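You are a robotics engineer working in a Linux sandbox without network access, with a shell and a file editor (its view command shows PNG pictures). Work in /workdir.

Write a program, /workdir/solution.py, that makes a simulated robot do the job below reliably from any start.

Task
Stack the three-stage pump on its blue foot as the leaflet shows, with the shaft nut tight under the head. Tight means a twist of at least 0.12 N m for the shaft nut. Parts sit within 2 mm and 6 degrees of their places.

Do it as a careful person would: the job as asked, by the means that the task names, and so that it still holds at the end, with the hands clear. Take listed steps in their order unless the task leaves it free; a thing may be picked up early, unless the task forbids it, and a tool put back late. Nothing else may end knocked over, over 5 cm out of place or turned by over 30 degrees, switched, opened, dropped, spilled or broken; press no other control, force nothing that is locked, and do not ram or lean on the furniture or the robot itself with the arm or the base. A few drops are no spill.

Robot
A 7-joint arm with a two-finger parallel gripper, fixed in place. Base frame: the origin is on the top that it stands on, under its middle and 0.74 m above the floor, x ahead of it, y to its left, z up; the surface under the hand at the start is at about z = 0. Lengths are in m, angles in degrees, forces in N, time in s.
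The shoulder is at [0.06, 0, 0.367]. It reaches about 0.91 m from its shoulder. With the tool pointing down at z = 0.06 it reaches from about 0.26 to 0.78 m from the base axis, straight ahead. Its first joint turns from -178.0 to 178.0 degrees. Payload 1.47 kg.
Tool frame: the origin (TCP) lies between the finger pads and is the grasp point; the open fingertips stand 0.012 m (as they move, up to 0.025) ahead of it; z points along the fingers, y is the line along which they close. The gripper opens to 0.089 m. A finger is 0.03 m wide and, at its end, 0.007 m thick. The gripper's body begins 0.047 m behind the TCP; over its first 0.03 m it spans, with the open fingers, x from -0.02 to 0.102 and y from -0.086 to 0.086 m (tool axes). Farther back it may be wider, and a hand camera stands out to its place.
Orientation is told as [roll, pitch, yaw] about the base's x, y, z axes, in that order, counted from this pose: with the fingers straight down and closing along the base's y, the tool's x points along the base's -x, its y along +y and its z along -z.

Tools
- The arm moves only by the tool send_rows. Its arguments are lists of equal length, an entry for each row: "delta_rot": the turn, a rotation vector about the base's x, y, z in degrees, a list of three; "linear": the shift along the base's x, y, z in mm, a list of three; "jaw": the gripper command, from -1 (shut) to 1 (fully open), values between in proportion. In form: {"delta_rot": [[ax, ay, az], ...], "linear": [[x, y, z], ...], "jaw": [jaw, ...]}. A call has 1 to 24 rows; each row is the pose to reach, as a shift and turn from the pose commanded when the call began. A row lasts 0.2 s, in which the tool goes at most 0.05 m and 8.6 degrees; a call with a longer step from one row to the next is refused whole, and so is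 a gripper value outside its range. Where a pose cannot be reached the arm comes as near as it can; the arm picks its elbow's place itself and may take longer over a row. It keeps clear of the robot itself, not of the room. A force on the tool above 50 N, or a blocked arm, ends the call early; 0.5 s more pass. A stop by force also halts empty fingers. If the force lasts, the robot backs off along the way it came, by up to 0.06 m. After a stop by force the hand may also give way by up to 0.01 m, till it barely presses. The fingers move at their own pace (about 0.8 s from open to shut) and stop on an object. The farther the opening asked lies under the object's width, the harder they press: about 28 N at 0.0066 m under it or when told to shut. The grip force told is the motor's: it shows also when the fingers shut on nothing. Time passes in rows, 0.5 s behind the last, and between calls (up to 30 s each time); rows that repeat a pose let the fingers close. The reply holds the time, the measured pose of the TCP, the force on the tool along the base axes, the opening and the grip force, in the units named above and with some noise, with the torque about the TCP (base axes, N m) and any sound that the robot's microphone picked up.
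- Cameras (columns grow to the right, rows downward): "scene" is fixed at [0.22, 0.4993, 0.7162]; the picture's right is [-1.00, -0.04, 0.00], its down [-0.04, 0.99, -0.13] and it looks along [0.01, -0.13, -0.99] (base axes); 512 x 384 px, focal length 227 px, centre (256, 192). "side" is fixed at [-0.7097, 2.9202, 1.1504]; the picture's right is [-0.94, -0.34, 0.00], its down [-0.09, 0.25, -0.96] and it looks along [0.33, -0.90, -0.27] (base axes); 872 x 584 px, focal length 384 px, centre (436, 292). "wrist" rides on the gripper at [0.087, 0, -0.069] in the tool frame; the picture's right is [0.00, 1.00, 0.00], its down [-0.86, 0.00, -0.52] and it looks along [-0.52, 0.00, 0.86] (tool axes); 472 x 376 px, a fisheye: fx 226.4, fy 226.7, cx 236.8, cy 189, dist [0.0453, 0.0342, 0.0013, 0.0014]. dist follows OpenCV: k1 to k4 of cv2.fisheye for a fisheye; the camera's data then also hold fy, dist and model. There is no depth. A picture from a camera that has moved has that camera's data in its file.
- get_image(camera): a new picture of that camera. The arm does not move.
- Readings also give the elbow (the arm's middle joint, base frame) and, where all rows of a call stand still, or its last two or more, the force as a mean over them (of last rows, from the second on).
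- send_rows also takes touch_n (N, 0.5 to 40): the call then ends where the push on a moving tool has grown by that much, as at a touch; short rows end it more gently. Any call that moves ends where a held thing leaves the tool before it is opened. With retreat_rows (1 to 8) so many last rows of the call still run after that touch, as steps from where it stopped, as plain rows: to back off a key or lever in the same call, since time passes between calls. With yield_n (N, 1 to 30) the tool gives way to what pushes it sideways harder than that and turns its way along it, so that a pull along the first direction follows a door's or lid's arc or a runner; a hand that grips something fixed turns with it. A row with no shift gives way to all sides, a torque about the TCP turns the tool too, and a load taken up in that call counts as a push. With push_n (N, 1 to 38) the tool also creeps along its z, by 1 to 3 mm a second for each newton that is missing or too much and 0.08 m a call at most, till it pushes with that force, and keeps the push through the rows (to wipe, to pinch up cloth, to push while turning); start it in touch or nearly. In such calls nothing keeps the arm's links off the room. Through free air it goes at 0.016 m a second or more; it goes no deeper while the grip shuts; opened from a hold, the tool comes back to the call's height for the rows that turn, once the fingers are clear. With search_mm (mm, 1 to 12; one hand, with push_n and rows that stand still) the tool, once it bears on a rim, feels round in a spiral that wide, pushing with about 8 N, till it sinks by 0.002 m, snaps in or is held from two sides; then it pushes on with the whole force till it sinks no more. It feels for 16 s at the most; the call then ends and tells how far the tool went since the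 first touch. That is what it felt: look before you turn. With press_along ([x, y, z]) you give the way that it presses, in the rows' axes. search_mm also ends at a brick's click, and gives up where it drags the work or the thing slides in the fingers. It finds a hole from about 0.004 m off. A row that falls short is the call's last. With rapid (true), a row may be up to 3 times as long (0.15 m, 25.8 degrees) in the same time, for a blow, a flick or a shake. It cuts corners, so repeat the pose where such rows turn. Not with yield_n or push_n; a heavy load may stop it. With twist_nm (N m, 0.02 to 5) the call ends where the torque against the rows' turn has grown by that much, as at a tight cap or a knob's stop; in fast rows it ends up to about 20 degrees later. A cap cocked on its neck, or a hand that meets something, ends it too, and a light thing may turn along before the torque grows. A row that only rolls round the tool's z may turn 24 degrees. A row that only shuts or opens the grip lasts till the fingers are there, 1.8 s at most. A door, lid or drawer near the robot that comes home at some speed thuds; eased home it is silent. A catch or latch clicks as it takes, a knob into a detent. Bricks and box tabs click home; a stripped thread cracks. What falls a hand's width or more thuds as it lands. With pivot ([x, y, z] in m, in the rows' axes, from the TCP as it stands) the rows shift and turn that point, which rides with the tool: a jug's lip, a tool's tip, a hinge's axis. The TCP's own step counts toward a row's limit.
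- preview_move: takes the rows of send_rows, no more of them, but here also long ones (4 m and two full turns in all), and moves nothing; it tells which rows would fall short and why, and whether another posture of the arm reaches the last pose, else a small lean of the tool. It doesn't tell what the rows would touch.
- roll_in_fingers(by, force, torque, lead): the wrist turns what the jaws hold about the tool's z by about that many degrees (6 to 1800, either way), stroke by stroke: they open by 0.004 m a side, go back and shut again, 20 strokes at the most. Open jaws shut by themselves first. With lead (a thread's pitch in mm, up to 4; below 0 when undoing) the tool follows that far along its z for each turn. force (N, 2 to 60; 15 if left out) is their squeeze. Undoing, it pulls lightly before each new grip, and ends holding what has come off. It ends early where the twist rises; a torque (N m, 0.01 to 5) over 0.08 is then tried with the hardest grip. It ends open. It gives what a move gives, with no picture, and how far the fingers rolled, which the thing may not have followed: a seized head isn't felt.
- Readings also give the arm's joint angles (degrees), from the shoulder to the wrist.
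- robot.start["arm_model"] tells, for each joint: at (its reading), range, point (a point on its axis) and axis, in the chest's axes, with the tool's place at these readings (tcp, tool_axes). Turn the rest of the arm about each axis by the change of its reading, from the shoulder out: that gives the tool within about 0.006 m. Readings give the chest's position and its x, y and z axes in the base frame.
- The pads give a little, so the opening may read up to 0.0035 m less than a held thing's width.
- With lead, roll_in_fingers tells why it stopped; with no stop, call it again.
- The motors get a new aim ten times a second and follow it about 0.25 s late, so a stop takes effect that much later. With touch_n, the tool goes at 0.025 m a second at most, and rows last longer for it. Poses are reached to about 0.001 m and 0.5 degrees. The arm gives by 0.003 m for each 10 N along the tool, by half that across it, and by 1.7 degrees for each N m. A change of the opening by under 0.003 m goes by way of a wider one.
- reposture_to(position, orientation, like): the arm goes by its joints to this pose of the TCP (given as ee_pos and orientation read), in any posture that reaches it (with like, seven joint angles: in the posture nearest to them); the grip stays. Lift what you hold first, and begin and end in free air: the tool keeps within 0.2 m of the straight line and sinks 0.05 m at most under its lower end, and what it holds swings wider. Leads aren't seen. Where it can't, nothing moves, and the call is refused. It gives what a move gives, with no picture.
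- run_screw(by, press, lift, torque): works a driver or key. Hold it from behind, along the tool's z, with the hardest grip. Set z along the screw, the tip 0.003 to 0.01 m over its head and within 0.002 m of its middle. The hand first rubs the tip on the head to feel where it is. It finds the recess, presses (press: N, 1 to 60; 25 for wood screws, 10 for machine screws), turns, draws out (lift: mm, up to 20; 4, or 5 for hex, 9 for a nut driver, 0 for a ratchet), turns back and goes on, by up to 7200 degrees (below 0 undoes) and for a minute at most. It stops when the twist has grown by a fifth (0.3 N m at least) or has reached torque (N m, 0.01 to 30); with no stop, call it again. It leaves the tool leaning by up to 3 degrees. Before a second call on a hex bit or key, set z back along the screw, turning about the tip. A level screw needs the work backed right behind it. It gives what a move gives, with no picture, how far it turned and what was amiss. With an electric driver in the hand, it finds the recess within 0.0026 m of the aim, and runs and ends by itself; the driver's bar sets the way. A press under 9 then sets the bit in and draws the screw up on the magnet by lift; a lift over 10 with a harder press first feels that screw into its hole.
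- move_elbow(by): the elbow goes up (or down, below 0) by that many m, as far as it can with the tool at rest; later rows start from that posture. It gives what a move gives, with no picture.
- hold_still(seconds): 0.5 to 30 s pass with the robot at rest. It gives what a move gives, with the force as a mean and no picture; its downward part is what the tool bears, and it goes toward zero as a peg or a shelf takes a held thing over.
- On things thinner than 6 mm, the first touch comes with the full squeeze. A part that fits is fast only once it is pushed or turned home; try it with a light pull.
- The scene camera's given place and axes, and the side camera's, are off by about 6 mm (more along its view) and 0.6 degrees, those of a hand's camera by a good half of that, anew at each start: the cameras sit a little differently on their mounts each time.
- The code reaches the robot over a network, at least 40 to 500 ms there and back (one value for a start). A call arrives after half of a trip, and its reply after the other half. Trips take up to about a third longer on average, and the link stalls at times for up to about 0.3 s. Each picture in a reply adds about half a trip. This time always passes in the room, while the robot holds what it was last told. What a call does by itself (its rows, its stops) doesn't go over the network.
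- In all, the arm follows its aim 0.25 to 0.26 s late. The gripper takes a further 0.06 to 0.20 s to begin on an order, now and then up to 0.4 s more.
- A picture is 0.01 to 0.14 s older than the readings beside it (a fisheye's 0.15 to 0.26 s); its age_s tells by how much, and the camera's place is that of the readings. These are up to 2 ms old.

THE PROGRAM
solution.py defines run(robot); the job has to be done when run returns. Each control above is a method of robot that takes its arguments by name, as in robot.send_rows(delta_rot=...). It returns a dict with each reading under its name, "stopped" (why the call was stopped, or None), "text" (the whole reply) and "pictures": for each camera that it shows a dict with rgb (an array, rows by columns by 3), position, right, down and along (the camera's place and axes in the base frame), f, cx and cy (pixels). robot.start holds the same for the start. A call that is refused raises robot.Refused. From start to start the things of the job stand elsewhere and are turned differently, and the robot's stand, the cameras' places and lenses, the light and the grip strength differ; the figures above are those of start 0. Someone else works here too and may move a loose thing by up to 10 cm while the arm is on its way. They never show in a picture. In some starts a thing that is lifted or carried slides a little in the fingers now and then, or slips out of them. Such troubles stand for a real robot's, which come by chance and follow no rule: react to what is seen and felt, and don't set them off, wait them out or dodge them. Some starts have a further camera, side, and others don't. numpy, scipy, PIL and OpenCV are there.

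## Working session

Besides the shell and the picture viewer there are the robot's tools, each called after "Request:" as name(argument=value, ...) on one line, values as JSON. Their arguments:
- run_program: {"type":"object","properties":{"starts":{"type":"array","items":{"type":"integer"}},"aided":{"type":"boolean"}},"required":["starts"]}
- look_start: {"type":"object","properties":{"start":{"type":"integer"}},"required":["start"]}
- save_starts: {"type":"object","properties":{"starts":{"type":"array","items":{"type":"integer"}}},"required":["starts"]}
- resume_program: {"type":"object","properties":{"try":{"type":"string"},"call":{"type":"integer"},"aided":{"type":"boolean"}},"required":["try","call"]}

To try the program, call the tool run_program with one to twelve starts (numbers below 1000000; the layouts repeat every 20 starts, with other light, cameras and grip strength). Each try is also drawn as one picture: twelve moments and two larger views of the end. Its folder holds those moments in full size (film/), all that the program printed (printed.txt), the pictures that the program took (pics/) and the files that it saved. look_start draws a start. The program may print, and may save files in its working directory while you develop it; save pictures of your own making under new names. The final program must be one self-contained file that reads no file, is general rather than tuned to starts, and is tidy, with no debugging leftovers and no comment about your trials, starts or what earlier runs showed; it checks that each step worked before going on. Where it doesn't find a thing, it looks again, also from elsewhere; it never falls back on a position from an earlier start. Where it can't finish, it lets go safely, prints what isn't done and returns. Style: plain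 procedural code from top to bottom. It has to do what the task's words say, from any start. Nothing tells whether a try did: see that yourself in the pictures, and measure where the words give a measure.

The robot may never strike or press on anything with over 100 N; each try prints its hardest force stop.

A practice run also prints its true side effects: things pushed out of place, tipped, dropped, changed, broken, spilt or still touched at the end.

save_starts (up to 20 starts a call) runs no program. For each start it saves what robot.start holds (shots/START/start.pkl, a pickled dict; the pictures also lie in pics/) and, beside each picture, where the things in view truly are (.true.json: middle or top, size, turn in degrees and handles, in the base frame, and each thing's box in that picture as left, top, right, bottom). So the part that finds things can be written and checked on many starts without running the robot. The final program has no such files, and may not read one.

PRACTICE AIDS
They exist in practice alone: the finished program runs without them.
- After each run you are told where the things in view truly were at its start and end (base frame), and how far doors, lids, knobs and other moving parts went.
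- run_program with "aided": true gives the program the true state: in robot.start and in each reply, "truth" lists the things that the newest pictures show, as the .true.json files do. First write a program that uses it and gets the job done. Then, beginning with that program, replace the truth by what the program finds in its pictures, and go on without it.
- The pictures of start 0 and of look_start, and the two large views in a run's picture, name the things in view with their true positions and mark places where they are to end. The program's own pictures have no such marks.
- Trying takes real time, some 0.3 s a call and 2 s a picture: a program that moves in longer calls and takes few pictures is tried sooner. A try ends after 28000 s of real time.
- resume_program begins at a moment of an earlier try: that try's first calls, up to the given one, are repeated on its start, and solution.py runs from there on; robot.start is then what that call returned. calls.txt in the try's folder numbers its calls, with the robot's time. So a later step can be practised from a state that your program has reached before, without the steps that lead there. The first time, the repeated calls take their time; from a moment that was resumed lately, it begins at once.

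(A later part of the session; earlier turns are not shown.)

View /workdir/tmp/scene0.png

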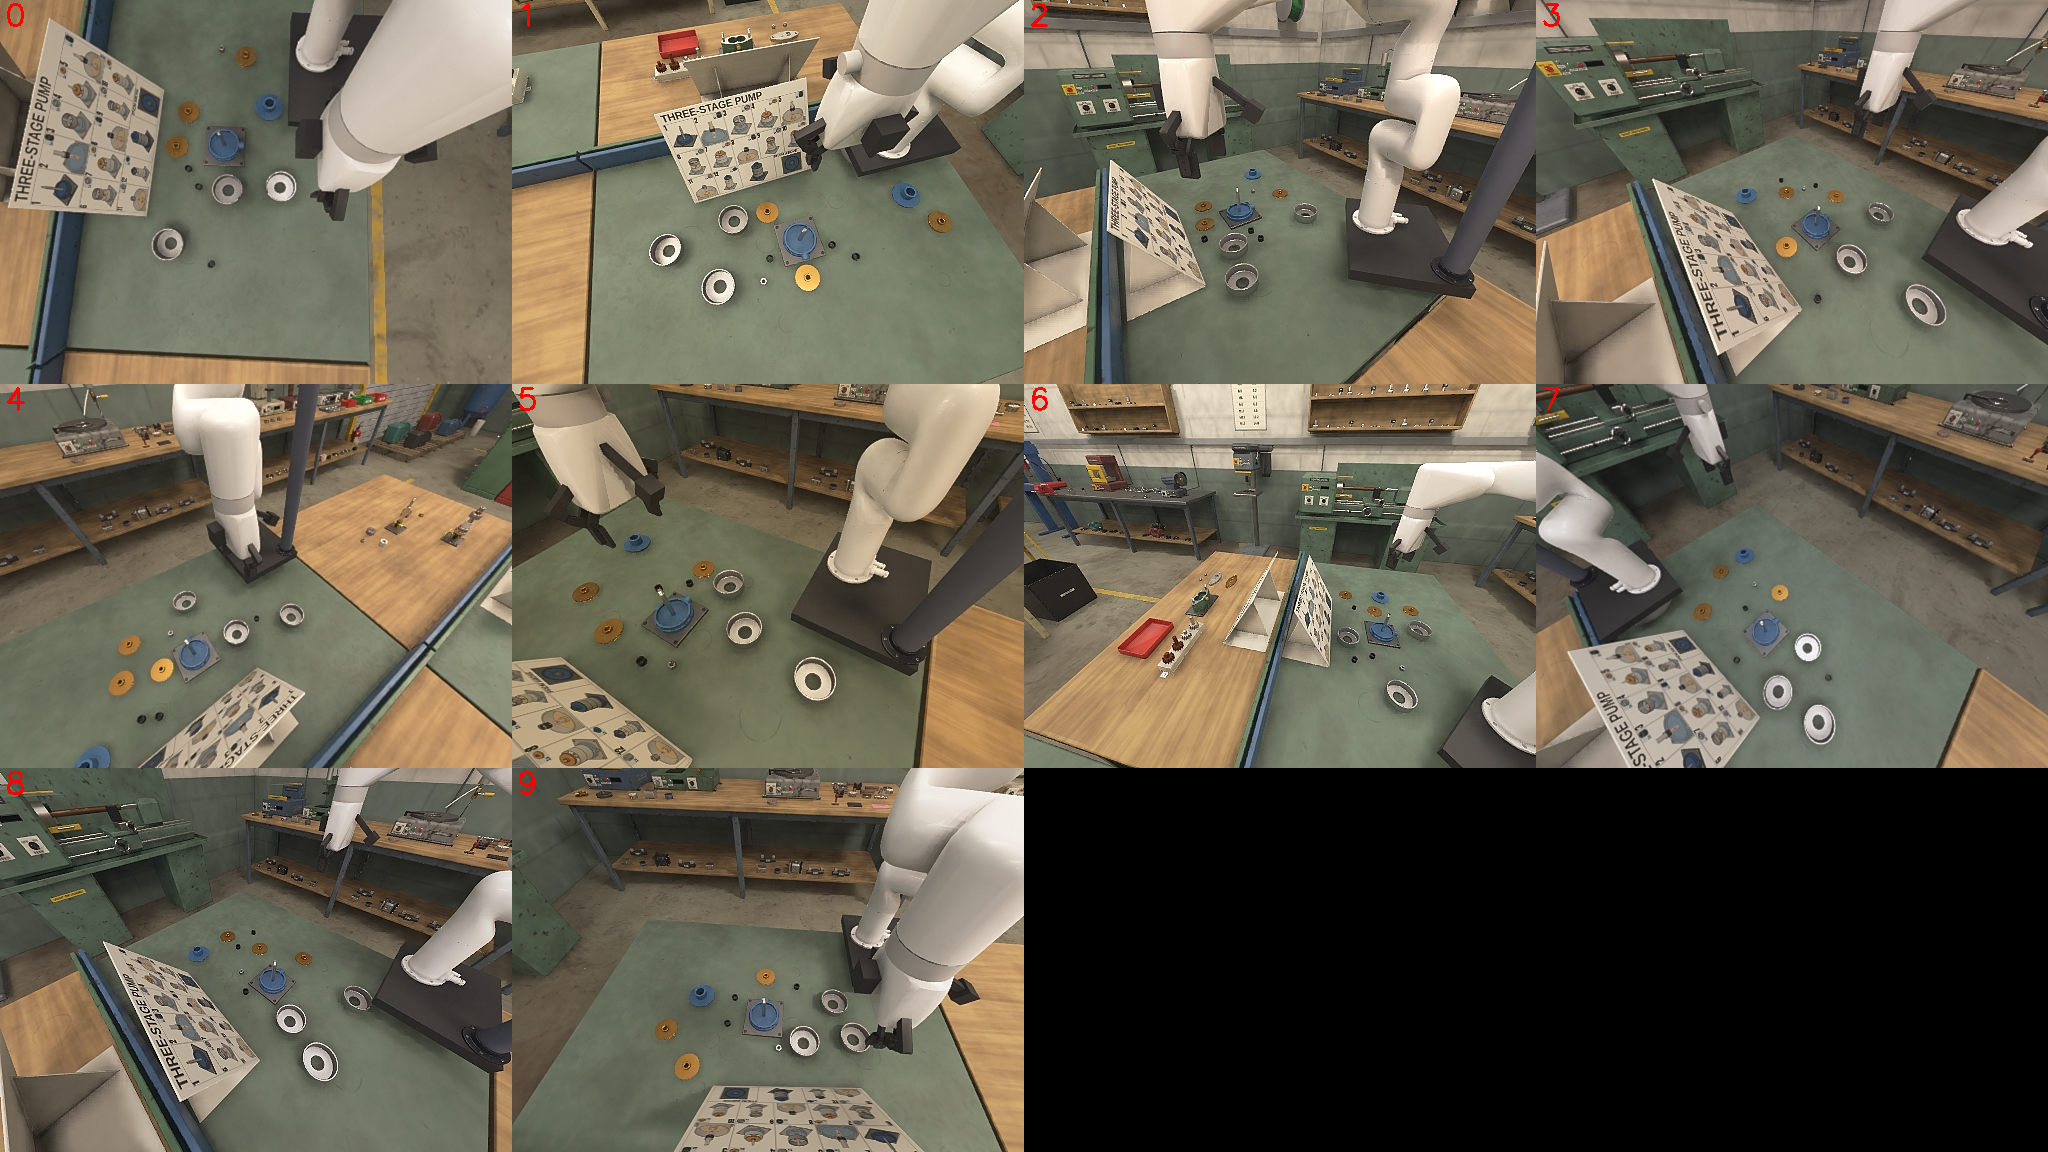

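View /workdir/tmp/scene1.png

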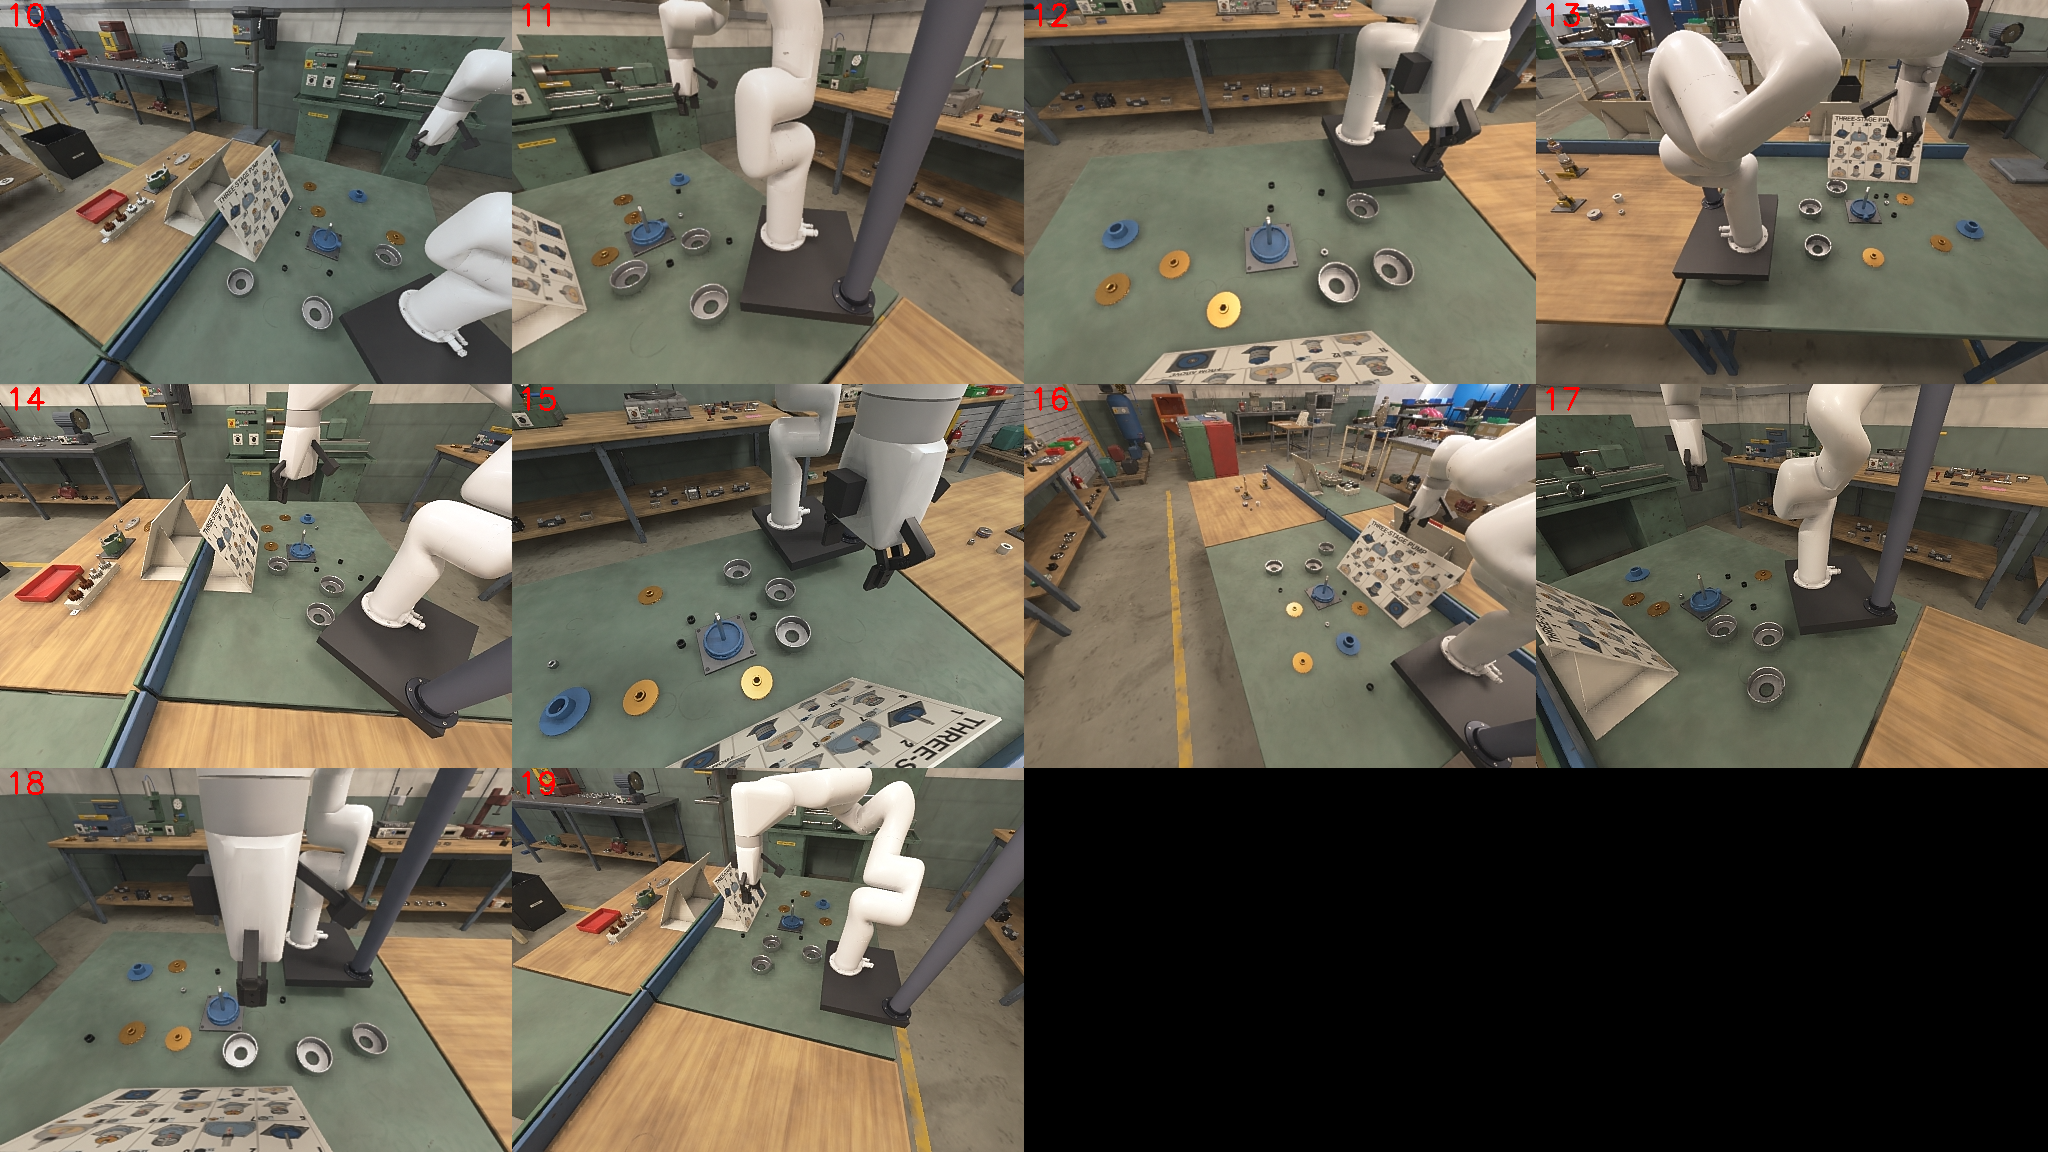

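View /workdir/tmp/wrist0.png

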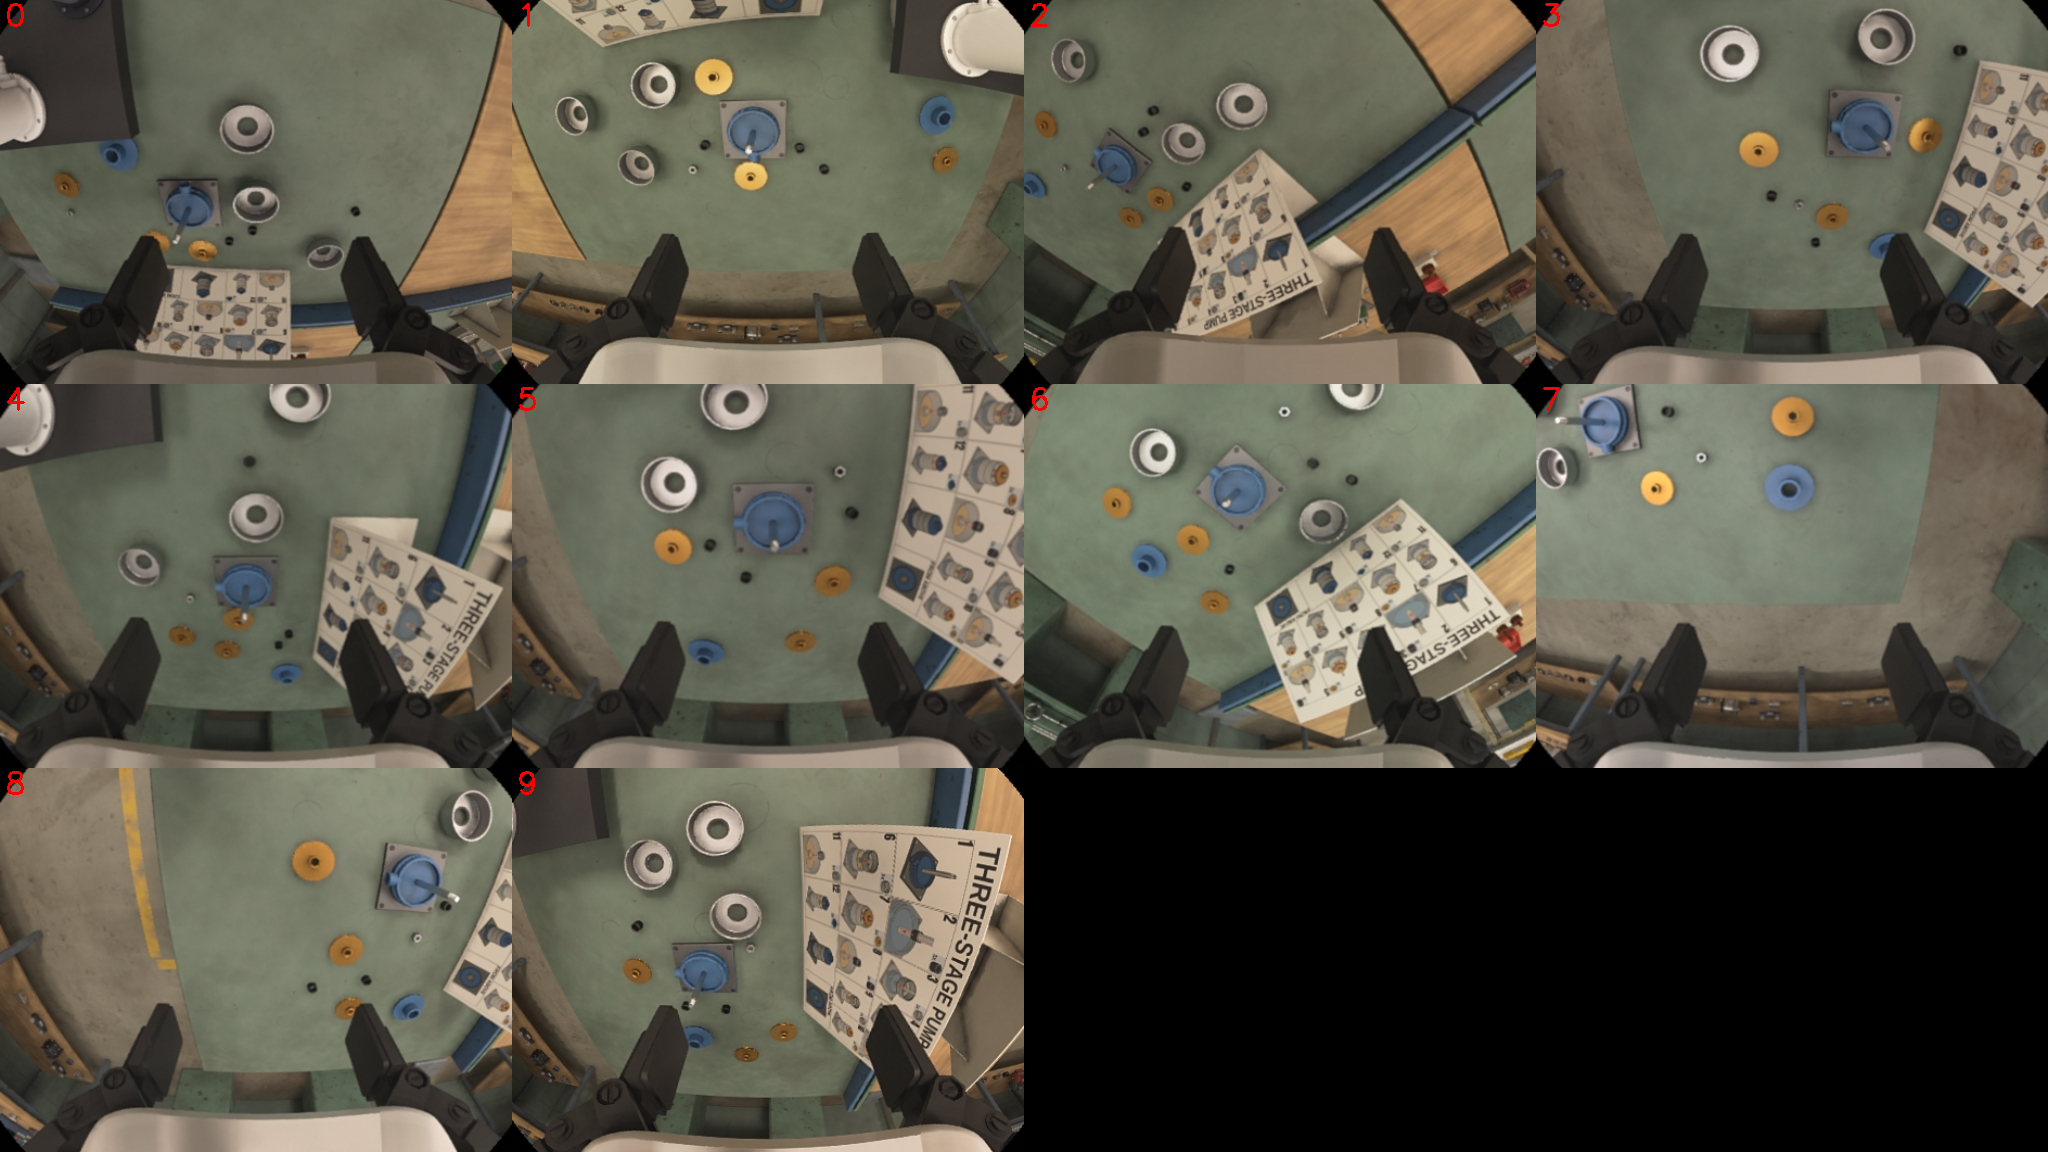

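```bash
cd /workdir; python3 -c "
import json,numpy as np
for s in range(20):
    T={}
    for c in ['scene','wrist','side']:
        for t in json.load(open(f'shots/{s}/pics/000_{c}.true.json'))['things']:
            T[(t['name'],tuple(t['centre']))]=t
    print(s,len(T))
    for k in sorted(T):
        t=T[k]; c=t['centre']
        print('   ',t['name'],c,t['size'],t['yaw'],t['tilt'],'r=%.3f az=%.0f'%(np.hypot(c[0],c[1]),np.degrees(np.arctan2(c[1],c[0]))), [k for k in t if k not in ('name','centre','size','yaw','tilt','foot_top_z','box')])
"
```

```text
0 11
    pump head [0.192, 0.127, 0.019] [0.091, 0.091, 0.038] 67.0 0 r=0.230 az=33 []
    shaft nut [0.362, -0.077, 0.008] [0.017, 0.02, 0.015] -78.0 0 r=0.370 az=-12 []
    shaft spacer [0.348, 0.634, 0.008] [0.021, 0.021, 0.016] 90.0 0 r=0.723 az=61 []
    shaft spacer [0.404, 0.4, 0.008] [0.021, 0.021, 0.016] 31.0 0 r=0.569 az=45 []
    shaft spacer [0.441, 0.343, 0.008] [0.021, 0.021, 0.016] -147.0 0 r=0.559 az=38 []
    stage chamber [0.149, 0.392, 0.019] [0.091, 0.091, 0.038] -137.0 0 r=0.419 az=69 []
    stage chamber [0.31, 0.408, 0.019] [0.091, 0.091, 0.038] -153.0 0 r=0.512 az=53 []
    stage chamber [0.475, 0.578, 0.019] [0.091, 0.091, 0.038] 128.0 0 r=0.748 az=51 []
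    stage impeller [0.278, -0.054, 0.008] [0.071, 0.072, 0.016] -73.0 0 r=0.283 az=-11 []
    stage impeller [0.457, 0.152, 0.008] [0.071, 0.072, 0.016] -159.0 0 r=0.482 az=18 []
    stage impeller [0.484, 0.272, 0.008] [0.071, 0.072, 0.016] 98.0 0 r=0.555 az=29 []
1 12
    leaflet [-0.045, -0.458, 0.133] [0.42, 0.193, 0.265] 93.0 0 r=0.460 az=-96 []
    pump head [0.219, 0.03, 0.019] [0.091, 0.091, 0.038] 82.0 0 r=0.221 az=8 []
    shaft nut [0.358, -0.502, 0.008] [0.017, 0.02, 0.015] -133.0 0 r=0.617 az=-55 []
    shaft spacer [0.3, -0.468, 0.008] [0.021, 0.021, 0.016] -143.0 0 r=0.556 az=-57 []
    shaft spacer [0.311, -0.272, 0.008] [0.021, 0.021, 0.016] -7.0 0 r=0.413 az=-41 []
    shaft spacer [0.362, -0.216, 0.008] [0.021, 0.021, 0.016] 111.0 0 r=0.422 az=-31 []
    stage chamber [0.16, -0.548, 0.019] [0.091, 0.091, 0.038] 90.0 0 r=0.571 az=-74 []
    stage chamber [0.199, -0.759, 0.019] [0.091, 0.091, 0.038] -98.0 0 r=0.785 az=-75 []
    stage chamber [0.339, -0.626, 0.019] [0.091, 0.091, 0.038] 106.0 0 r=0.712 az=-62 []
    stage impeller [0.156, -0.437, 0.008] [0.071, 0.072, 0.016] -73.0 0 r=0.464 az=-70 []
    stage impeller [0.331, 0.092, 0.008] [0.071, 0.072, 0.016] -92.0 0 r=0.344 az=16 []
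    stage impeller [0.381, -0.376, 0.008] [0.071, 0.072, 0.016] 83.0 0 r=0.535 az=-45 []
2 11
    pump head [0.6, -0.427, 0.019] [0.091, 0.091, 0.038] 94.0 0 r=0.736 az=-35 []
    shaft nut [0.546, -0.261, 0.008] [0.017, 0.02, 0.015] -98.0 0 r=0.605 az=-26 []
    shaft spacer [0.419, 0.048, 0.008] [0.021, 0.021, 0.016] 122.0 0 r=0.422 az=7 []
    shaft spacer [0.466, 0.015, 0.008] [0.021, 0.021, 0.016] 20.0 0 r=0.466 az=2 []
    shaft spacer [0.609, 0.091, 0.008] [0.021, 0.021, 0.016] 30.0 0 r=0.616 az=8 []
    stage chamber [0.284, -0.115, 0.019] [0.091, 0.091, 0.038] 161.0 0 r=0.306 az=-22 []
    stage chamber [0.417, 0.238, 0.019] [0.091, 0.091, 0.038] 31.0 0 r=0.480 az=30 []
    stage chamber [0.49, 0.115, 0.019] [0.091, 0.091, 0.038] -42.0 0 r=0.503 az=13 []
    stage impeller [0.42, -0.275, 0.008] [0.071, 0.072, 0.016] -76.0 0 r=0.502 az=-33 []
    stage impeller [0.65, 0.009, 0.008] [0.071, 0.072, 0.016] 1.0 0 r=0.650 az=1 []
    stage impeller [0.715, -0.102, 0.008] [0.071, 0.072, 0.016] -149.0 0 r=0.722 az=-8 []
3 11
    pump head [0.748, 0.436, 0.019] [0.091, 0.091, 0.038] 118.0 0 r=0.866 az=30 []
    shaft nut [0.613, 0.216, 0.008] [0.017, 0.02, 0.015] 147.0 0 r=0.650 az=19 []
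    shaft spacer [0.274, 0.498, 0.008] [0.021, 0.021, 0.016] -169.0 0 r=0.568 az=61 []
    shaft spacer [0.591, 0.16, 0.008] [0.021, 0.021, 0.016] -77.0 0 r=0.612 az=15 []
    shaft spacer [0.727, 0.257, 0.008] [0.021, 0.021, 0.016] 118.0 0 r=0.771 az=19 []
    stage chamber [0.079, 0.307, 0.019] [0.091, 0.091, 0.038] 125.0 0 r=0.317 az=76 []
    stage chamber [0.275, 0.346, 0.019] [0.091, 0.091, 0.038] -54.0 0 r=0.442 az=52 []
    stage chamber [0.306, 0.108, 0.019] [0.091, 0.091, 0.038] 109.0 0 r=0.324 az=19 []
    stage impeller [0.449, 0.46, 0.008] [0.071, 0.072, 0.016] 82.0 0 r=0.643 az=46 []
    stage impeller [0.487, 0.141, 0.008] [0.071, 0.072, 0.016] -153.0 0 r=0.507 az=16 []
    stage impeller [0.65, 0.289, 0.008] [0.071, 0.072, 0.016] -90.0 0 r=0.711 az=24 []
4 11
    pump head [0.774, 0.441, 0.019] [0.091, 0.091, 0.038] -86.0 0 r=0.891 az=30 []
    shaft nut [0.477, 0.204, 0.008] [0.017, 0.02, 0.015] 169.0 0 r=0.519 az=23 []
    shaft spacer [0.179, 0.339, 0.008] [0.021, 0.021, 0.016] -120.0 0 r=0.383 az=62 []
    shaft spacer [0.595, 0.432, 0.008] [0.021, 0.021, 0.016] -179.0 0 r=0.735 az=36 []
    shaft spacer [0.64, 0.41, 0.008] [0.021, 0.021, 0.016] -16.0 0 r=0.760 az=33 []
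    stage chamber [0.065, 0.414, 0.019] [0.091, 0.091, 0.038] -17.0 0 r=0.419 az=81 []
    stage chamber [0.278, 0.351, 0.019] [0.091, 0.091, 0.038] 156.0 0 r=0.448 az=52 []
    stage chamber [0.379, 0.114, 0.019] [0.091, 0.091, 0.038] 50.0 0 r=0.396 az=17 []
    stage impeller [0.547, 0.309, 0.008] [0.071, 0.072, 0.016] -85.0 0 r=0.628 az=29 []
    stage impeller [0.616, 0.157, 0.008] [0.071, 0.072, 0.016] -106.0 0 r=0.636 az=14 []
    stage impeller [0.667, 0.273, 0.008] [0.071, 0.072, 0.016] -110.0 0 r=0.721 az=22 []
5 12
    leaflet [0.391, 0.645, 0.133] [0.42, 0.193, 0.265] 1.0 0 r=0.754 az=59 []
    pump head [0.779, 0.168, 0.019] [0.091, 0.091, 0.038] -85.0 0 r=0.797 az=12 []
    shaft nut [0.346, 0.433, 0.008] [0.017, 0.02, 0.015] -147.0 0 r=0.554 az=51 []
    shaft spacer [0.418, 0.463, 0.008] [0.021, 0.021, 0.016] -91.0 0 r=0.624 az=48 []
    shaft spacer [0.482, 0.219, 0.008] [0.021, 0.021, 0.016] -166.0 0 r=0.529 az=24 []
    shaft spacer [0.553, 0.28, 0.008] [0.021, 0.021, 0.016] -36.0 0 r=0.620 az=27 []
    stage chamber [0.034, 0.303, 0.019] [0.091, 0.091, 0.038] 73.0 0 r=0.305 az=84 []
    stage chamber [0.238, 0.275, 0.019] [0.091, 0.091, 0.038] -155.0 0 r=0.364 az=49 []
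    stage chamber [0.363, 0.17, 0.019] [0.091, 0.091, 0.038] 88.0 0 r=0.401 az=25 []
    stage impeller [0.486, 0.147, 0.008] [0.071, 0.072, 0.016] -106.0 0 r=0.508 az=17 []
    stage impeller [0.564, 0.448, 0.008] [0.071, 0.072, 0.016] -98.0 0 r=0.720 az=38 []
    stage impeller [0.742, 0.397, 0.008] [0.071, 0.072, 0.016] 157.0 0 r=0.842 az=28 []
6 12
    leaflet [0.692, 0.16, 0.133] [0.42, 0.193, 0.265] -47.0 0 r=0.710 az=13 []
    pump head [0.629, -0.299, 0.019] [0.091, 0.091, 0.038] 145.0 0 r=0.696 az=-25 []
    shaft nut [0.322, 0.01, 0.008] [0.017, 0.02, 0.015] 121.0 0 r=0.322 az=2 []
    shaft spacer [0.418, 0.063, 0.008] [0.021, 0.021, 0.016] -89.0 0 r=0.423 az=9 []
    shaft spacer [0.447, 0.138, 0.008] [0.021, 0.021, 0.016] 164.0 0 r=0.468 az=17 []
    shaft spacer [0.653, -0.108, 0.008] [0.021, 0.021, 0.016] 176.0 0 r=0.662 az=-9 []
    stage chamber [0.269, 0.126, 0.019] [0.091, 0.091, 0.038] 120.0 0 r=0.297 az=25 []
    stage chamber [0.383, -0.224, 0.019] [0.091, 0.091, 0.038] 108.0 0 r=0.444 az=-30 []
    stage chamber [0.53, 0.085, 0.019] [0.091, 0.091, 0.038] 141.0 0 r=0.537 az=9 []
    stage impeller [0.48, -0.347, 0.008] [0.071, 0.072, 0.016] -49.0 0 r=0.592 az=-36 []
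    stage impeller [0.579, -0.181, 0.008] [0.071, 0.072, 0.016] -27.0 0 r=0.607 az=-17 []
    stage impeller [0.755, -0.158, 0.008] [0.071, 0.072, 0.016] 83.0 0 r=0.771 az=-12 []
7 11
    pump head [0.437, -0.115, 0.019] [0.091, 0.091, 0.038] -113.0 0 r=0.452 az=-15 []
    shaft nut [0.37, -0.273, 0.008] [0.017, 0.02, 0.015] -159.0 0 r=0.460 az=-36 []
    shaft spacer [0.132, -0.466, 0.008] [0.021, 0.021, 0.016] 77.0 0 r=0.484 az=-74 []
    shaft spacer [0.273, -0.333, 0.008] [0.021, 0.021, 0.016] -11.0 0 r=0.431 az=-51 []
    shaft spacer [0.319, -0.732, 0.008] [0.021, 0.021, 0.016] -177.0 0 r=0.798 az=-66 []
    stage chamber [0.172, -0.64, 0.019] [0.091, 0.091, 0.038] 174.0 0 r=0.663 az=-75 []
    stage chamber [0.205, -0.785, 0.019] [0.091, 0.091, 0.038] 176.0 0 r=0.811 az=-75 []
    stage chamber [0.338, -0.617, 0.019] [0.091, 0.091, 0.038] 85.0 0 r=0.704 az=-61 []
    stage impeller [0.141, -0.219, 0.008] [0.071, 0.072, 0.016] -178.0 0 r=0.260 az=-57 []
    stage impeller [0.302, -0.109, 0.008] [0.071, 0.072, 0.016] -145.0 0 r=0.321 az=-20 []
    stage impeller [0.422, -0.38, 0.008] [0.071, 0.072, 0.016] -59.0 0 r=0.568 az=-42 []
8 11
    pump head [0.768, 0.432, 0.019] [0.091, 0.091, 0.038] -24.0 0 r=0.881 az=29 []
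    shaft nut [0.558, 0.374, 0.008] [0.017, 0.02, 0.015] 129.0 0 r=0.672 az=34 []
    shaft spacer [0.482, 0.427, 0.008] [0.021, 0.021, 0.016] 89.0 0 r=0.644 az=42 []
    shaft spacer [0.673, 0.284, 0.008] [0.021, 0.021, 0.016] -1.0 0 r=0.730 az=23 []
    shaft spacer [0.692, 0.161, 0.008] [0.021, 0.021, 0.016] -29.0 0 r=0.710 az=13 []
    stage chamber [0.172, 0.195, 0.019] [0.091, 0.091, 0.038] 67.0 0 r=0.260 az=49 []
    stage chamber [0.172, 0.454, 0.019] [0.091, 0.091, 0.038] -84.0 0 r=0.485 az=69 []
    stage chamber [0.297, 0.41, 0.019] [0.091, 0.091, 0.038] 103.0 0 r=0.506 az=54 []
    stage impeller [0.416, 0.138, 0.008] [0.071, 0.072, 0.016] -34.0 0 r=0.438 az=18 []
    stage impeller [0.596, 0.222, 0.008] [0.071, 0.072, 0.016] -176.0 0 r=0.636 az=20 []
    stage impeller [0.766, 0.265, 0.008] [0.071, 0.072, 0.016] 171.0 0 r=0.811 az=19 []
9 12
    leaflet [0.341, 0.628, 0.133] [0.42, 0.193, 0.265] 5.0 0 r=0.715 az=61 []
    pump head [0.67, 0.269, 0.019] [0.091, 0.091, 0.038] 52.0 0 r=0.722 az=22 []
    shaft nut [0.379, 0.43, 0.008] [0.017, 0.02, 0.015] -106.0 0 r=0.573 az=49 []
    shaft spacer [0.325, 0.196, 0.008] [0.021, 0.021, 0.016] -65.0 0 r=0.380 az=31 []
    shaft spacer [0.549, 0.264, 0.008] [0.021, 0.021, 0.016] -108.0 0 r=0.609 az=26 []
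    shaft spacer [0.556, 0.363, 0.008] [0.021, 0.021, 0.016] 119.0 0 r=0.664 az=33 []
    stage chamber [0.142, 0.381, 0.019] [0.091, 0.091, 0.038] 97.0 0 r=0.407 az=70 []
    stage chamber [0.195, 0.26, 0.019] [0.091, 0.091, 0.038] 0.0 0 r=0.325 az=53 []
    stage chamber [0.301, 0.407, 0.019] [0.091, 0.091, 0.038] 6.0 0 r=0.506 az=54 []
    stage impeller [0.446, 0.16, 0.008] [0.071, 0.072, 0.016] -33.0 0 r=0.474 az=20 []
    stage impeller [0.648, 0.506, 0.008] [0.071, 0.072, 0.016] -132.0 0 r=0.822 az=38 []
    stage impeller [0.754, 0.401, 0.008] [0.071, 0.072, 0.016] 98.0 0 r=0.854 az=28 []
10 11
    pump head [0.575, -0.26, 0.019] [0.091, 0.091, 0.038] -51.0 0 r=0.631 az=-24 []
    shaft nut [0.603, 0.068, 0.008] [0.017, 0.02, 0.015] -179.0 0 r=0.607 az=6 []
    shaft spacer [0.277, 0.128, 0.008] [0.021, 0.021, 0.016] -67.0 0 r=0.305 az=25 []
    shaft spacer [0.351, 0.275, 0.008] [0.021, 0.021, 0.016] 133.0 0 r=0.446 az=38 []
    shaft spacer [0.472, 0.153, 0.008] [0.021, 0.021, 0.016] -9.0 0 r=0.496 az=18 []
    stage chamber [0.178, 0.252, 0.019] [0.091, 0.091, 0.038] -10.0 0 r=0.309 az=55 []
    stage chamber [0.253, -0.112, 0.019] [0.091, 0.091, 0.038] 143.0 0 r=0.277 az=-24 []
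    stage chamber [0.349, 0.448, 0.019] [0.091, 0.091, 0.038] 76.0 0 r=0.568 az=52 []
    stage impeller [0.314, -0.236, 0.008] [0.071, 0.072, 0.016] -111.0 0 r=0.393 az=-37 []
    stage impeller [0.557, -0.007, 0.008] [0.071, 0.072, 0.016] -130.0 0 r=0.557 az=-1 []
    stage impeller [0.733, -0.068, 0.008] [0.071, 0.072, 0.016] -11.0 0 r=0.736 az=-5 []
11 11
    pump head [0.559, -0.399, 0.019] [0.091, 0.091, 0.038] -62.0 0 r=0.687 az=-36 []
    shaft nut [0.446, -0.15, 0.008] [0.017, 0.02, 0.015] -128.0 0 r=0.471 az=-19 []
    shaft spacer [0.235, -0.046, 0.008] [0.021, 0.021, 0.016] -4.0 0 r=0.239 az=-11 []
    shaft spacer [0.385, 0.064, 0.008] [0.021, 0.021, 0.016] 150.0 0 r=0.390 az=9 []
    shaft spacer [0.526, -0.308, 0.008] [0.021, 0.021, 0.016] 139.0 0 r=0.610 az=-30 []
    stage chamber [0.224, 0.181, 0.019] [0.091, 0.091, 0.038] 85.0 0 r=0.288 az=39 []
    stage chamber [0.333, -0.017, 0.019] [0.091, 0.091, 0.038] -59.0 0 r=0.333 az=-3 []
    stage chamber [0.461, 0.132, 0.019] [0.091, 0.091, 0.038] -163.0 0 r=0.480 az=16 []
    stage impeller [0.594, 0.06, 0.008] [0.071, 0.072, 0.016] 63.0 0 r=0.597 az=6 []
    stage impeller [0.614, -0.125, 0.008] [0.071, 0.072, 0.016] -87.0 0 r=0.627 az=-12 []
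    stage impeller [0.726, -0.226, 0.008] [0.071, 0.072, 0.016] -78.0 0 r=0.760 az=-17 []
12 11
    pump head [0.785, 0.24, 0.019] [0.091, 0.091, 0.038] -137.0 0 r=0.821 az=17 []
    shaft nut [0.249, 0.369, 0.008] [0.017, 0.02, 0.015] -79.0 0 r=0.445 az=56 []
    shaft spacer [0.204, 0.164, 0.008] [0.021, 0.021, 0.016] 114.0 0 r=0.262 az=39 []
    shaft spacer [0.357, 0.112, 0.008] [0.021, 0.021, 0.016] 92.0 0 r=0.374 az=17 []
    shaft spacer [0.37, 0.206, 0.008] [0.021, 0.021, 0.016] 31.0 0 r=0.423 az=29 []
    stage chamber [0.104, 0.437, 0.019] [0.091, 0.091, 0.038] 147.0 0 r=0.449 az=77 []
    stage chamber [0.108, 0.251, 0.019] [0.091, 0.091, 0.038] 27.0 0 r=0.273 az=67 []
    stage chamber [0.242, 0.455, 0.019] [0.091, 0.091, 0.038] -179.0 0 r=0.515 az=62 []
    stage impeller [0.501, 0.47, 0.008] [0.071, 0.072, 0.016] -92.0 0 r=0.687 az=43 []
    stage impeller [0.626, 0.347, 0.008] [0.071, 0.072, 0.016] 133.0 0 r=0.716 az=29 []
    stage impeller [0.759, 0.391, 0.008] [0.071, 0.072, 0.016] 95.0 0 r=0.854 az=27 []
13 11
    pump head [0.874, 0.141, 0.019] [0.091, 0.091, 0.038] -77.0 0 r=0.885 az=9 []
    shaft nut [0.597, 0.281, 0.008] [0.017, 0.02, 0.015] -10.0 0 r=0.660 az=25 []
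    shaft spacer [0.563, 0.325, 0.008] [0.021, 0.021, 0.016] 23.0 0 r=0.650 az=30 []
    shaft spacer [0.609, 0.209, 0.008] [0.021, 0.021, 0.016] 144.0 0 r=0.644 az=19 []
    shaft spacer [0.609, 0.33, 0.008] [0.021, 0.021, 0.016] -11.0 0 r=0.693 az=28 []
    stage chamber [0.267, 0.221, 0.019] [0.091, 0.091, 0.038] 39.0 0 r=0.347 az=40 []
    stage chamber [0.289, 0.029, 0.019] [0.091, 0.091, 0.038] 132.0 0 r=0.290 az=6 []
    stage chamber [0.389, 0.357, 0.019] [0.091, 0.091, 0.038] -180.0 0 r=0.528 az=43 []
    stage impeller [0.48, 0.007, 0.008] [0.071, 0.072, 0.016] 64.0 0 r=0.480 az=1 []
    stage impeller [0.687, 0.314, 0.008] [0.071, 0.072, 0.016] -102.0 0 r=0.755 az=25 []
    stage impeller [0.74, 0.075, 0.008] [0.071, 0.072, 0.016] 118.0 0 r=0.744 az=6 []
14 12
    leaflet [0.651, 0.106, 0.133] [0.42, 0.193, 0.265] -46.0 0 r=0.660 az=9 []
    pump head [0.652, -0.435, 0.019] [0.091, 0.091, 0.038] -13.0 0 r=0.784 az=-34 []
    shaft nut [0.552, -0.394, 0.008] [0.017, 0.02, 0.015] 22.0 0 r=0.678 az=-36 []
    shaft spacer [0.193, -0.192, 0.008] [0.021, 0.021, 0.016] -83.0 0 r=0.272 az=-45 []
    shaft spacer [0.306, -0.225, 0.008] [0.021, 0.021, 0.016] -133.0 0 r=0.380 az=-36 []
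    shaft spacer [0.347, -0.101, 0.008] [0.021, 0.021, 0.016] 129.0 0 r=0.361 az=-16 []
    stage chamber [0.193, 0.103, 0.019] [0.091, 0.091, 0.038] 162.0 0 r=0.219 az=28 []
    stage chamber [0.242, -0.046, 0.019] [0.091, 0.091, 0.038] -15.0 0 r=0.246 az=-11 []
    stage chamber [0.465, 0.018, 0.019] [0.091, 0.091, 0.038] 75.0 0 r=0.465 az=2 []
    stage impeller [0.606, -0.083, 0.008] [0.071, 0.072, 0.016] -114.0 0 r=0.612 az=-8 []
    stage impeller [0.747, -0.19, 0.008] [0.071, 0.072, 0.016] 106.0 0 r=0.771 az=-14 []
    stage impeller [0.765, -0.363, 0.008] [0.071, 0.072, 0.016] -45.0 0 r=0.847 az=-25 []
15 12
    leaflet [0.344, 0.629, 0.133] [0.42, 0.193, 0.265] 0.0 0 r=0.717 az=61 []
    pump head [0.736, 0.355, 0.019] [0.091, 0.091, 0.038] -113.0 0 r=0.817 az=26 []
    shaft nut [0.784, 0.229, 0.008] [0.017, 0.02, 0.015] 134.0 0 r=0.817 az=16 []
    shaft spacer [0.288, 0.285, 0.008] [0.021, 0.021, 0.016] 0.0 0 r=0.405 az=45 []
    shaft spacer [0.454, 0.229, 0.008] [0.021, 0.021, 0.016] 141.0 0 r=0.508 az=27 []
    shaft spacer [0.49, 0.293, 0.008] [0.021, 0.021, 0.016] -39.0 0 r=0.571 az=31 []
    stage chamber [0.185, 0.243, 0.019] [0.091, 0.091, 0.038] 5.0 0 r=0.305 az=53 []
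    stage chamber [0.215, 0.385, 0.019] [0.091, 0.091, 0.038] 111.0 0 r=0.441 az=61 []
    stage chamber [0.278, 0.109, 0.019] [0.091, 0.091, 0.038] -31.0 0 r=0.299 az=21 []
    stage impeller [0.342, 0.456, 0.008] [0.071, 0.072, 0.016] -177.0 0 r=0.570 az=53 []
    stage impeller [0.557, 0.085, 0.008] [0.071, 0.072, 0.016] 42.0 0 r=0.563 az=9 []
    stage impeller [0.59, 0.387, 0.008] [0.071, 0.072, 0.016] -150.0 0 r=0.706 az=33 []
16 13
    leaflet [0.448, -0.066, 0.133] [0.42, 0.193, 0.265] -176.0 0 r=0.453 az=-8 []
    leaflet [0.515, -0.372, 0.133] [0.42, 0.193, 0.265] 0.0 0 r=0.635 az=-36 []
    pump head [0.268, 0.265, 0.019] [0.091, 0.091, 0.038] -140.0 0 r=0.377 az=45 []
    shaft nut [0.371, 0.292, 0.008] [0.017, 0.02, 0.015] 111.0 0 r=0.472 az=38 []
    shaft spacer [0.116, 0.294, 0.008] [0.021, 0.021, 0.016] 54.0 0 r=0.316 az=68 []
    shaft spacer [0.484, 0.117, 0.008] [0.021, 0.021, 0.016] -18.0 0 r=0.498 az=14 []
    shaft spacer [0.625, 0.394, 0.008] [0.021, 0.021, 0.016] 126.0 0 r=0.739 az=32 []
    stage chamber [0.699, 0.164, 0.019] [0.091, 0.091, 0.038] 113.0 0 r=0.718 az=13 []
    stage chamber [0.774, 0.365, 0.019] [0.091, 0.091, 0.038] 167.0 0 r=0.856 az=25 []
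    stage chamber [0.806, 0.012, 0.019] [0.091, 0.091, 0.038] -107.0 0 r=0.806 az=1 []
    stage impeller [0.277, 0.459, 0.008] [0.071, 0.072, 0.016] 99.0 0 r=0.536 az=59 []
    stage impeller [0.383, 0.109, 0.008] [0.071, 0.072, 0.016] 116.0 0 r=0.398 az=16 []
    stage impeller [0.498, 0.381, 0.008] [0.071, 0.072, 0.016] -29.0 0 r=0.627 az=37 []
17 11
    pump head [0.749, -0.265, 0.019] [0.091, 0.091, 0.038] -52.0 0 r=0.794 az=-19 []
    shaft nut [0.531, -0.085, 0.008] [0.017, 0.02, 0.015] -93.0 0 r=0.538 az=-9 []
    shaft spacer [0.267, 0.012, 0.008] [0.021, 0.021, 0.016] -111.0 0 r=0.267 az=3 []
    shaft spacer [0.303, -0.127, 0.008] [0.021, 0.021, 0.016] -134.0 0 r=0.329 az=-23 []
    shaft spacer [0.37, -0.194, 0.008] [0.021, 0.021, 0.016] 85.0 0 r=0.418 az=-28 []
    stage chamber [0.225, 0.167, 0.019] [0.091, 0.091, 0.038] -45.0 0 r=0.280 az=37 []
    stage chamber [0.239, 0.322, 0.019] [0.091, 0.091, 0.038] 114.0 0 r=0.401 az=53 []
    stage chamber [0.361, 0.113, 0.019] [0.091, 0.091, 0.038] 14.0 0 r=0.378 az=17 []
    stage impeller [0.225, -0.188, 0.008] [0.071, 0.072, 0.016] -93.0 0 r=0.293 az=-40 []
    stage impeller [0.597, -0.034, 0.008] [0.071, 0.072, 0.016] 177.0 0 r=0.598 az=-3 []
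    stage impeller [0.707, -0.105, 0.008] [0.071, 0.072, 0.016] 67.0 0 r=0.715 az=-8 []
18 12
    leaflet [0.342, 0.589, 0.133] [0.42, 0.193, 0.265] 2.0 0 r=0.681 az=60 []
    pump head [0.686, 0.111, 0.019] [0.091, 0.091, 0.038] 116.0 0 r=0.695 az=9 []
    shaft nut [0.491, 0.196, 0.008] [0.017, 0.02, 0.015] 127.0 0 r=0.529 az=22 []
    shaft spacer [0.14, 0.226, 0.008] [0.021, 0.021, 0.016] -153.0 0 r=0.266 az=58 []
    shaft spacer [0.386, 0.098, 0.008] [0.021, 0.021, 0.016] -70.0 0 r=0.398 az=14 []
    shaft spacer [0.709, 0.381, 0.008] [0.021, 0.021, 0.016] 71.0 0 r=0.805 az=28 []
    stage chamber [-0.088, 0.367, 0.019] [0.091, 0.091, 0.038] 135.0 0 r=0.377 az=103 []
    stage chamber [0.074, 0.416, 0.019] [0.091, 0.091, 0.038] 2.0 0 r=0.423 az=80 []
    stage chamber [0.268, 0.41, 0.019] [0.091, 0.091, 0.038] 69.0 0 r=0.490 az=57 []
    stage impeller [0.454, 0.37, 0.008] [0.071, 0.072, 0.016] 109.0 0 r=0.586 az=39 []
    stage impeller [0.556, 0.068, 0.008] [0.071, 0.072, 0.016] -146.0 0 r=0.560 az=7 []
    stage impeller [0.597, 0.357, 0.008] [0.071, 0.072, 0.016] -33.0 0 r=0.696 az=31 []
19 11
    pump head [0.176, -0.579, 0.019] [0.091, 0.091, 0.038] -161.0 0 r=0.605 az=-73 []
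    shaft nut [0.48, -0.381, 0.008] [0.017, 0.02, 0.015] 71.0 0 r=0.613 az=-38 []
    shaft spacer [0.26, -0.226, 0.008] [0.021, 0.021, 0.016] -155.0 0 r=0.344 az=-41 []
    shaft spacer [0.366, -0.574, 0.008] [0.021, 0.021, 0.016] -45.0 0 r=0.681 az=-57 []
    shaft spacer [0.555, -0.166, 0.008] [0.021, 0.021, 0.016] -138.0 0 r=0.579 az=-17 []
    stage chamber [0.193, -0.103, 0.019] [0.091, 0.091, 0.038] -69.0 0 r=0.219 az=-28 []
    stage chamber [0.392, -0.126, 0.019] [0.091, 0.091, 0.038] 157.0 0 r=0.412 az=-18 []
    stage chamber [0.402, 0.023, 0.019] [0.091, 0.091, 0.038] 65.0 0 r=0.403 az=3 []
    stage impeller [0.146, -0.412, 0.008] [0.071, 0.072, 0.016] -117.0 0 r=0.437 az=-70 []
    stage impeller [0.299, -0.698, 0.008] [0.071, 0.072, 0.016] -94.0 0 r=0.759 az=-67 []
    stage impeller [0.399, -0.48, 0.008] [0.071, 0.072, 0.016] 1.0 0 r=0.624 az=-50 []
```

Request:
look_start(start=1)

```text
time_s: 0.0
ee_pos: [0.2248, -0.3313, 0.4109]
orientation: [0.0, 0.0, 0.0]
contact_force: [-0.1, 0.3, -0.5]
moment: [0.01, 0.0, 0.0]
opening: 0.0888
grasp_force: 0.0
joint angles: [-68.7, -21.3, 4.3, 124.2, 1.6, 77.1, 114.9]
elbow: [0.0419, 0.0561, 0.6625]
chest position: [0.0001, 0.0, 0.3669]
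chest axes: [[1.0, 0.0, 0.0], [0.0, 1.0, 0.0], [0.0, 0.0, 1.0]]
pictures: runs/002_start1/pics/000_scene.png, runs/002_start1/pics/000_wrist.png, runs/002_start1/pics/000_side.png
```

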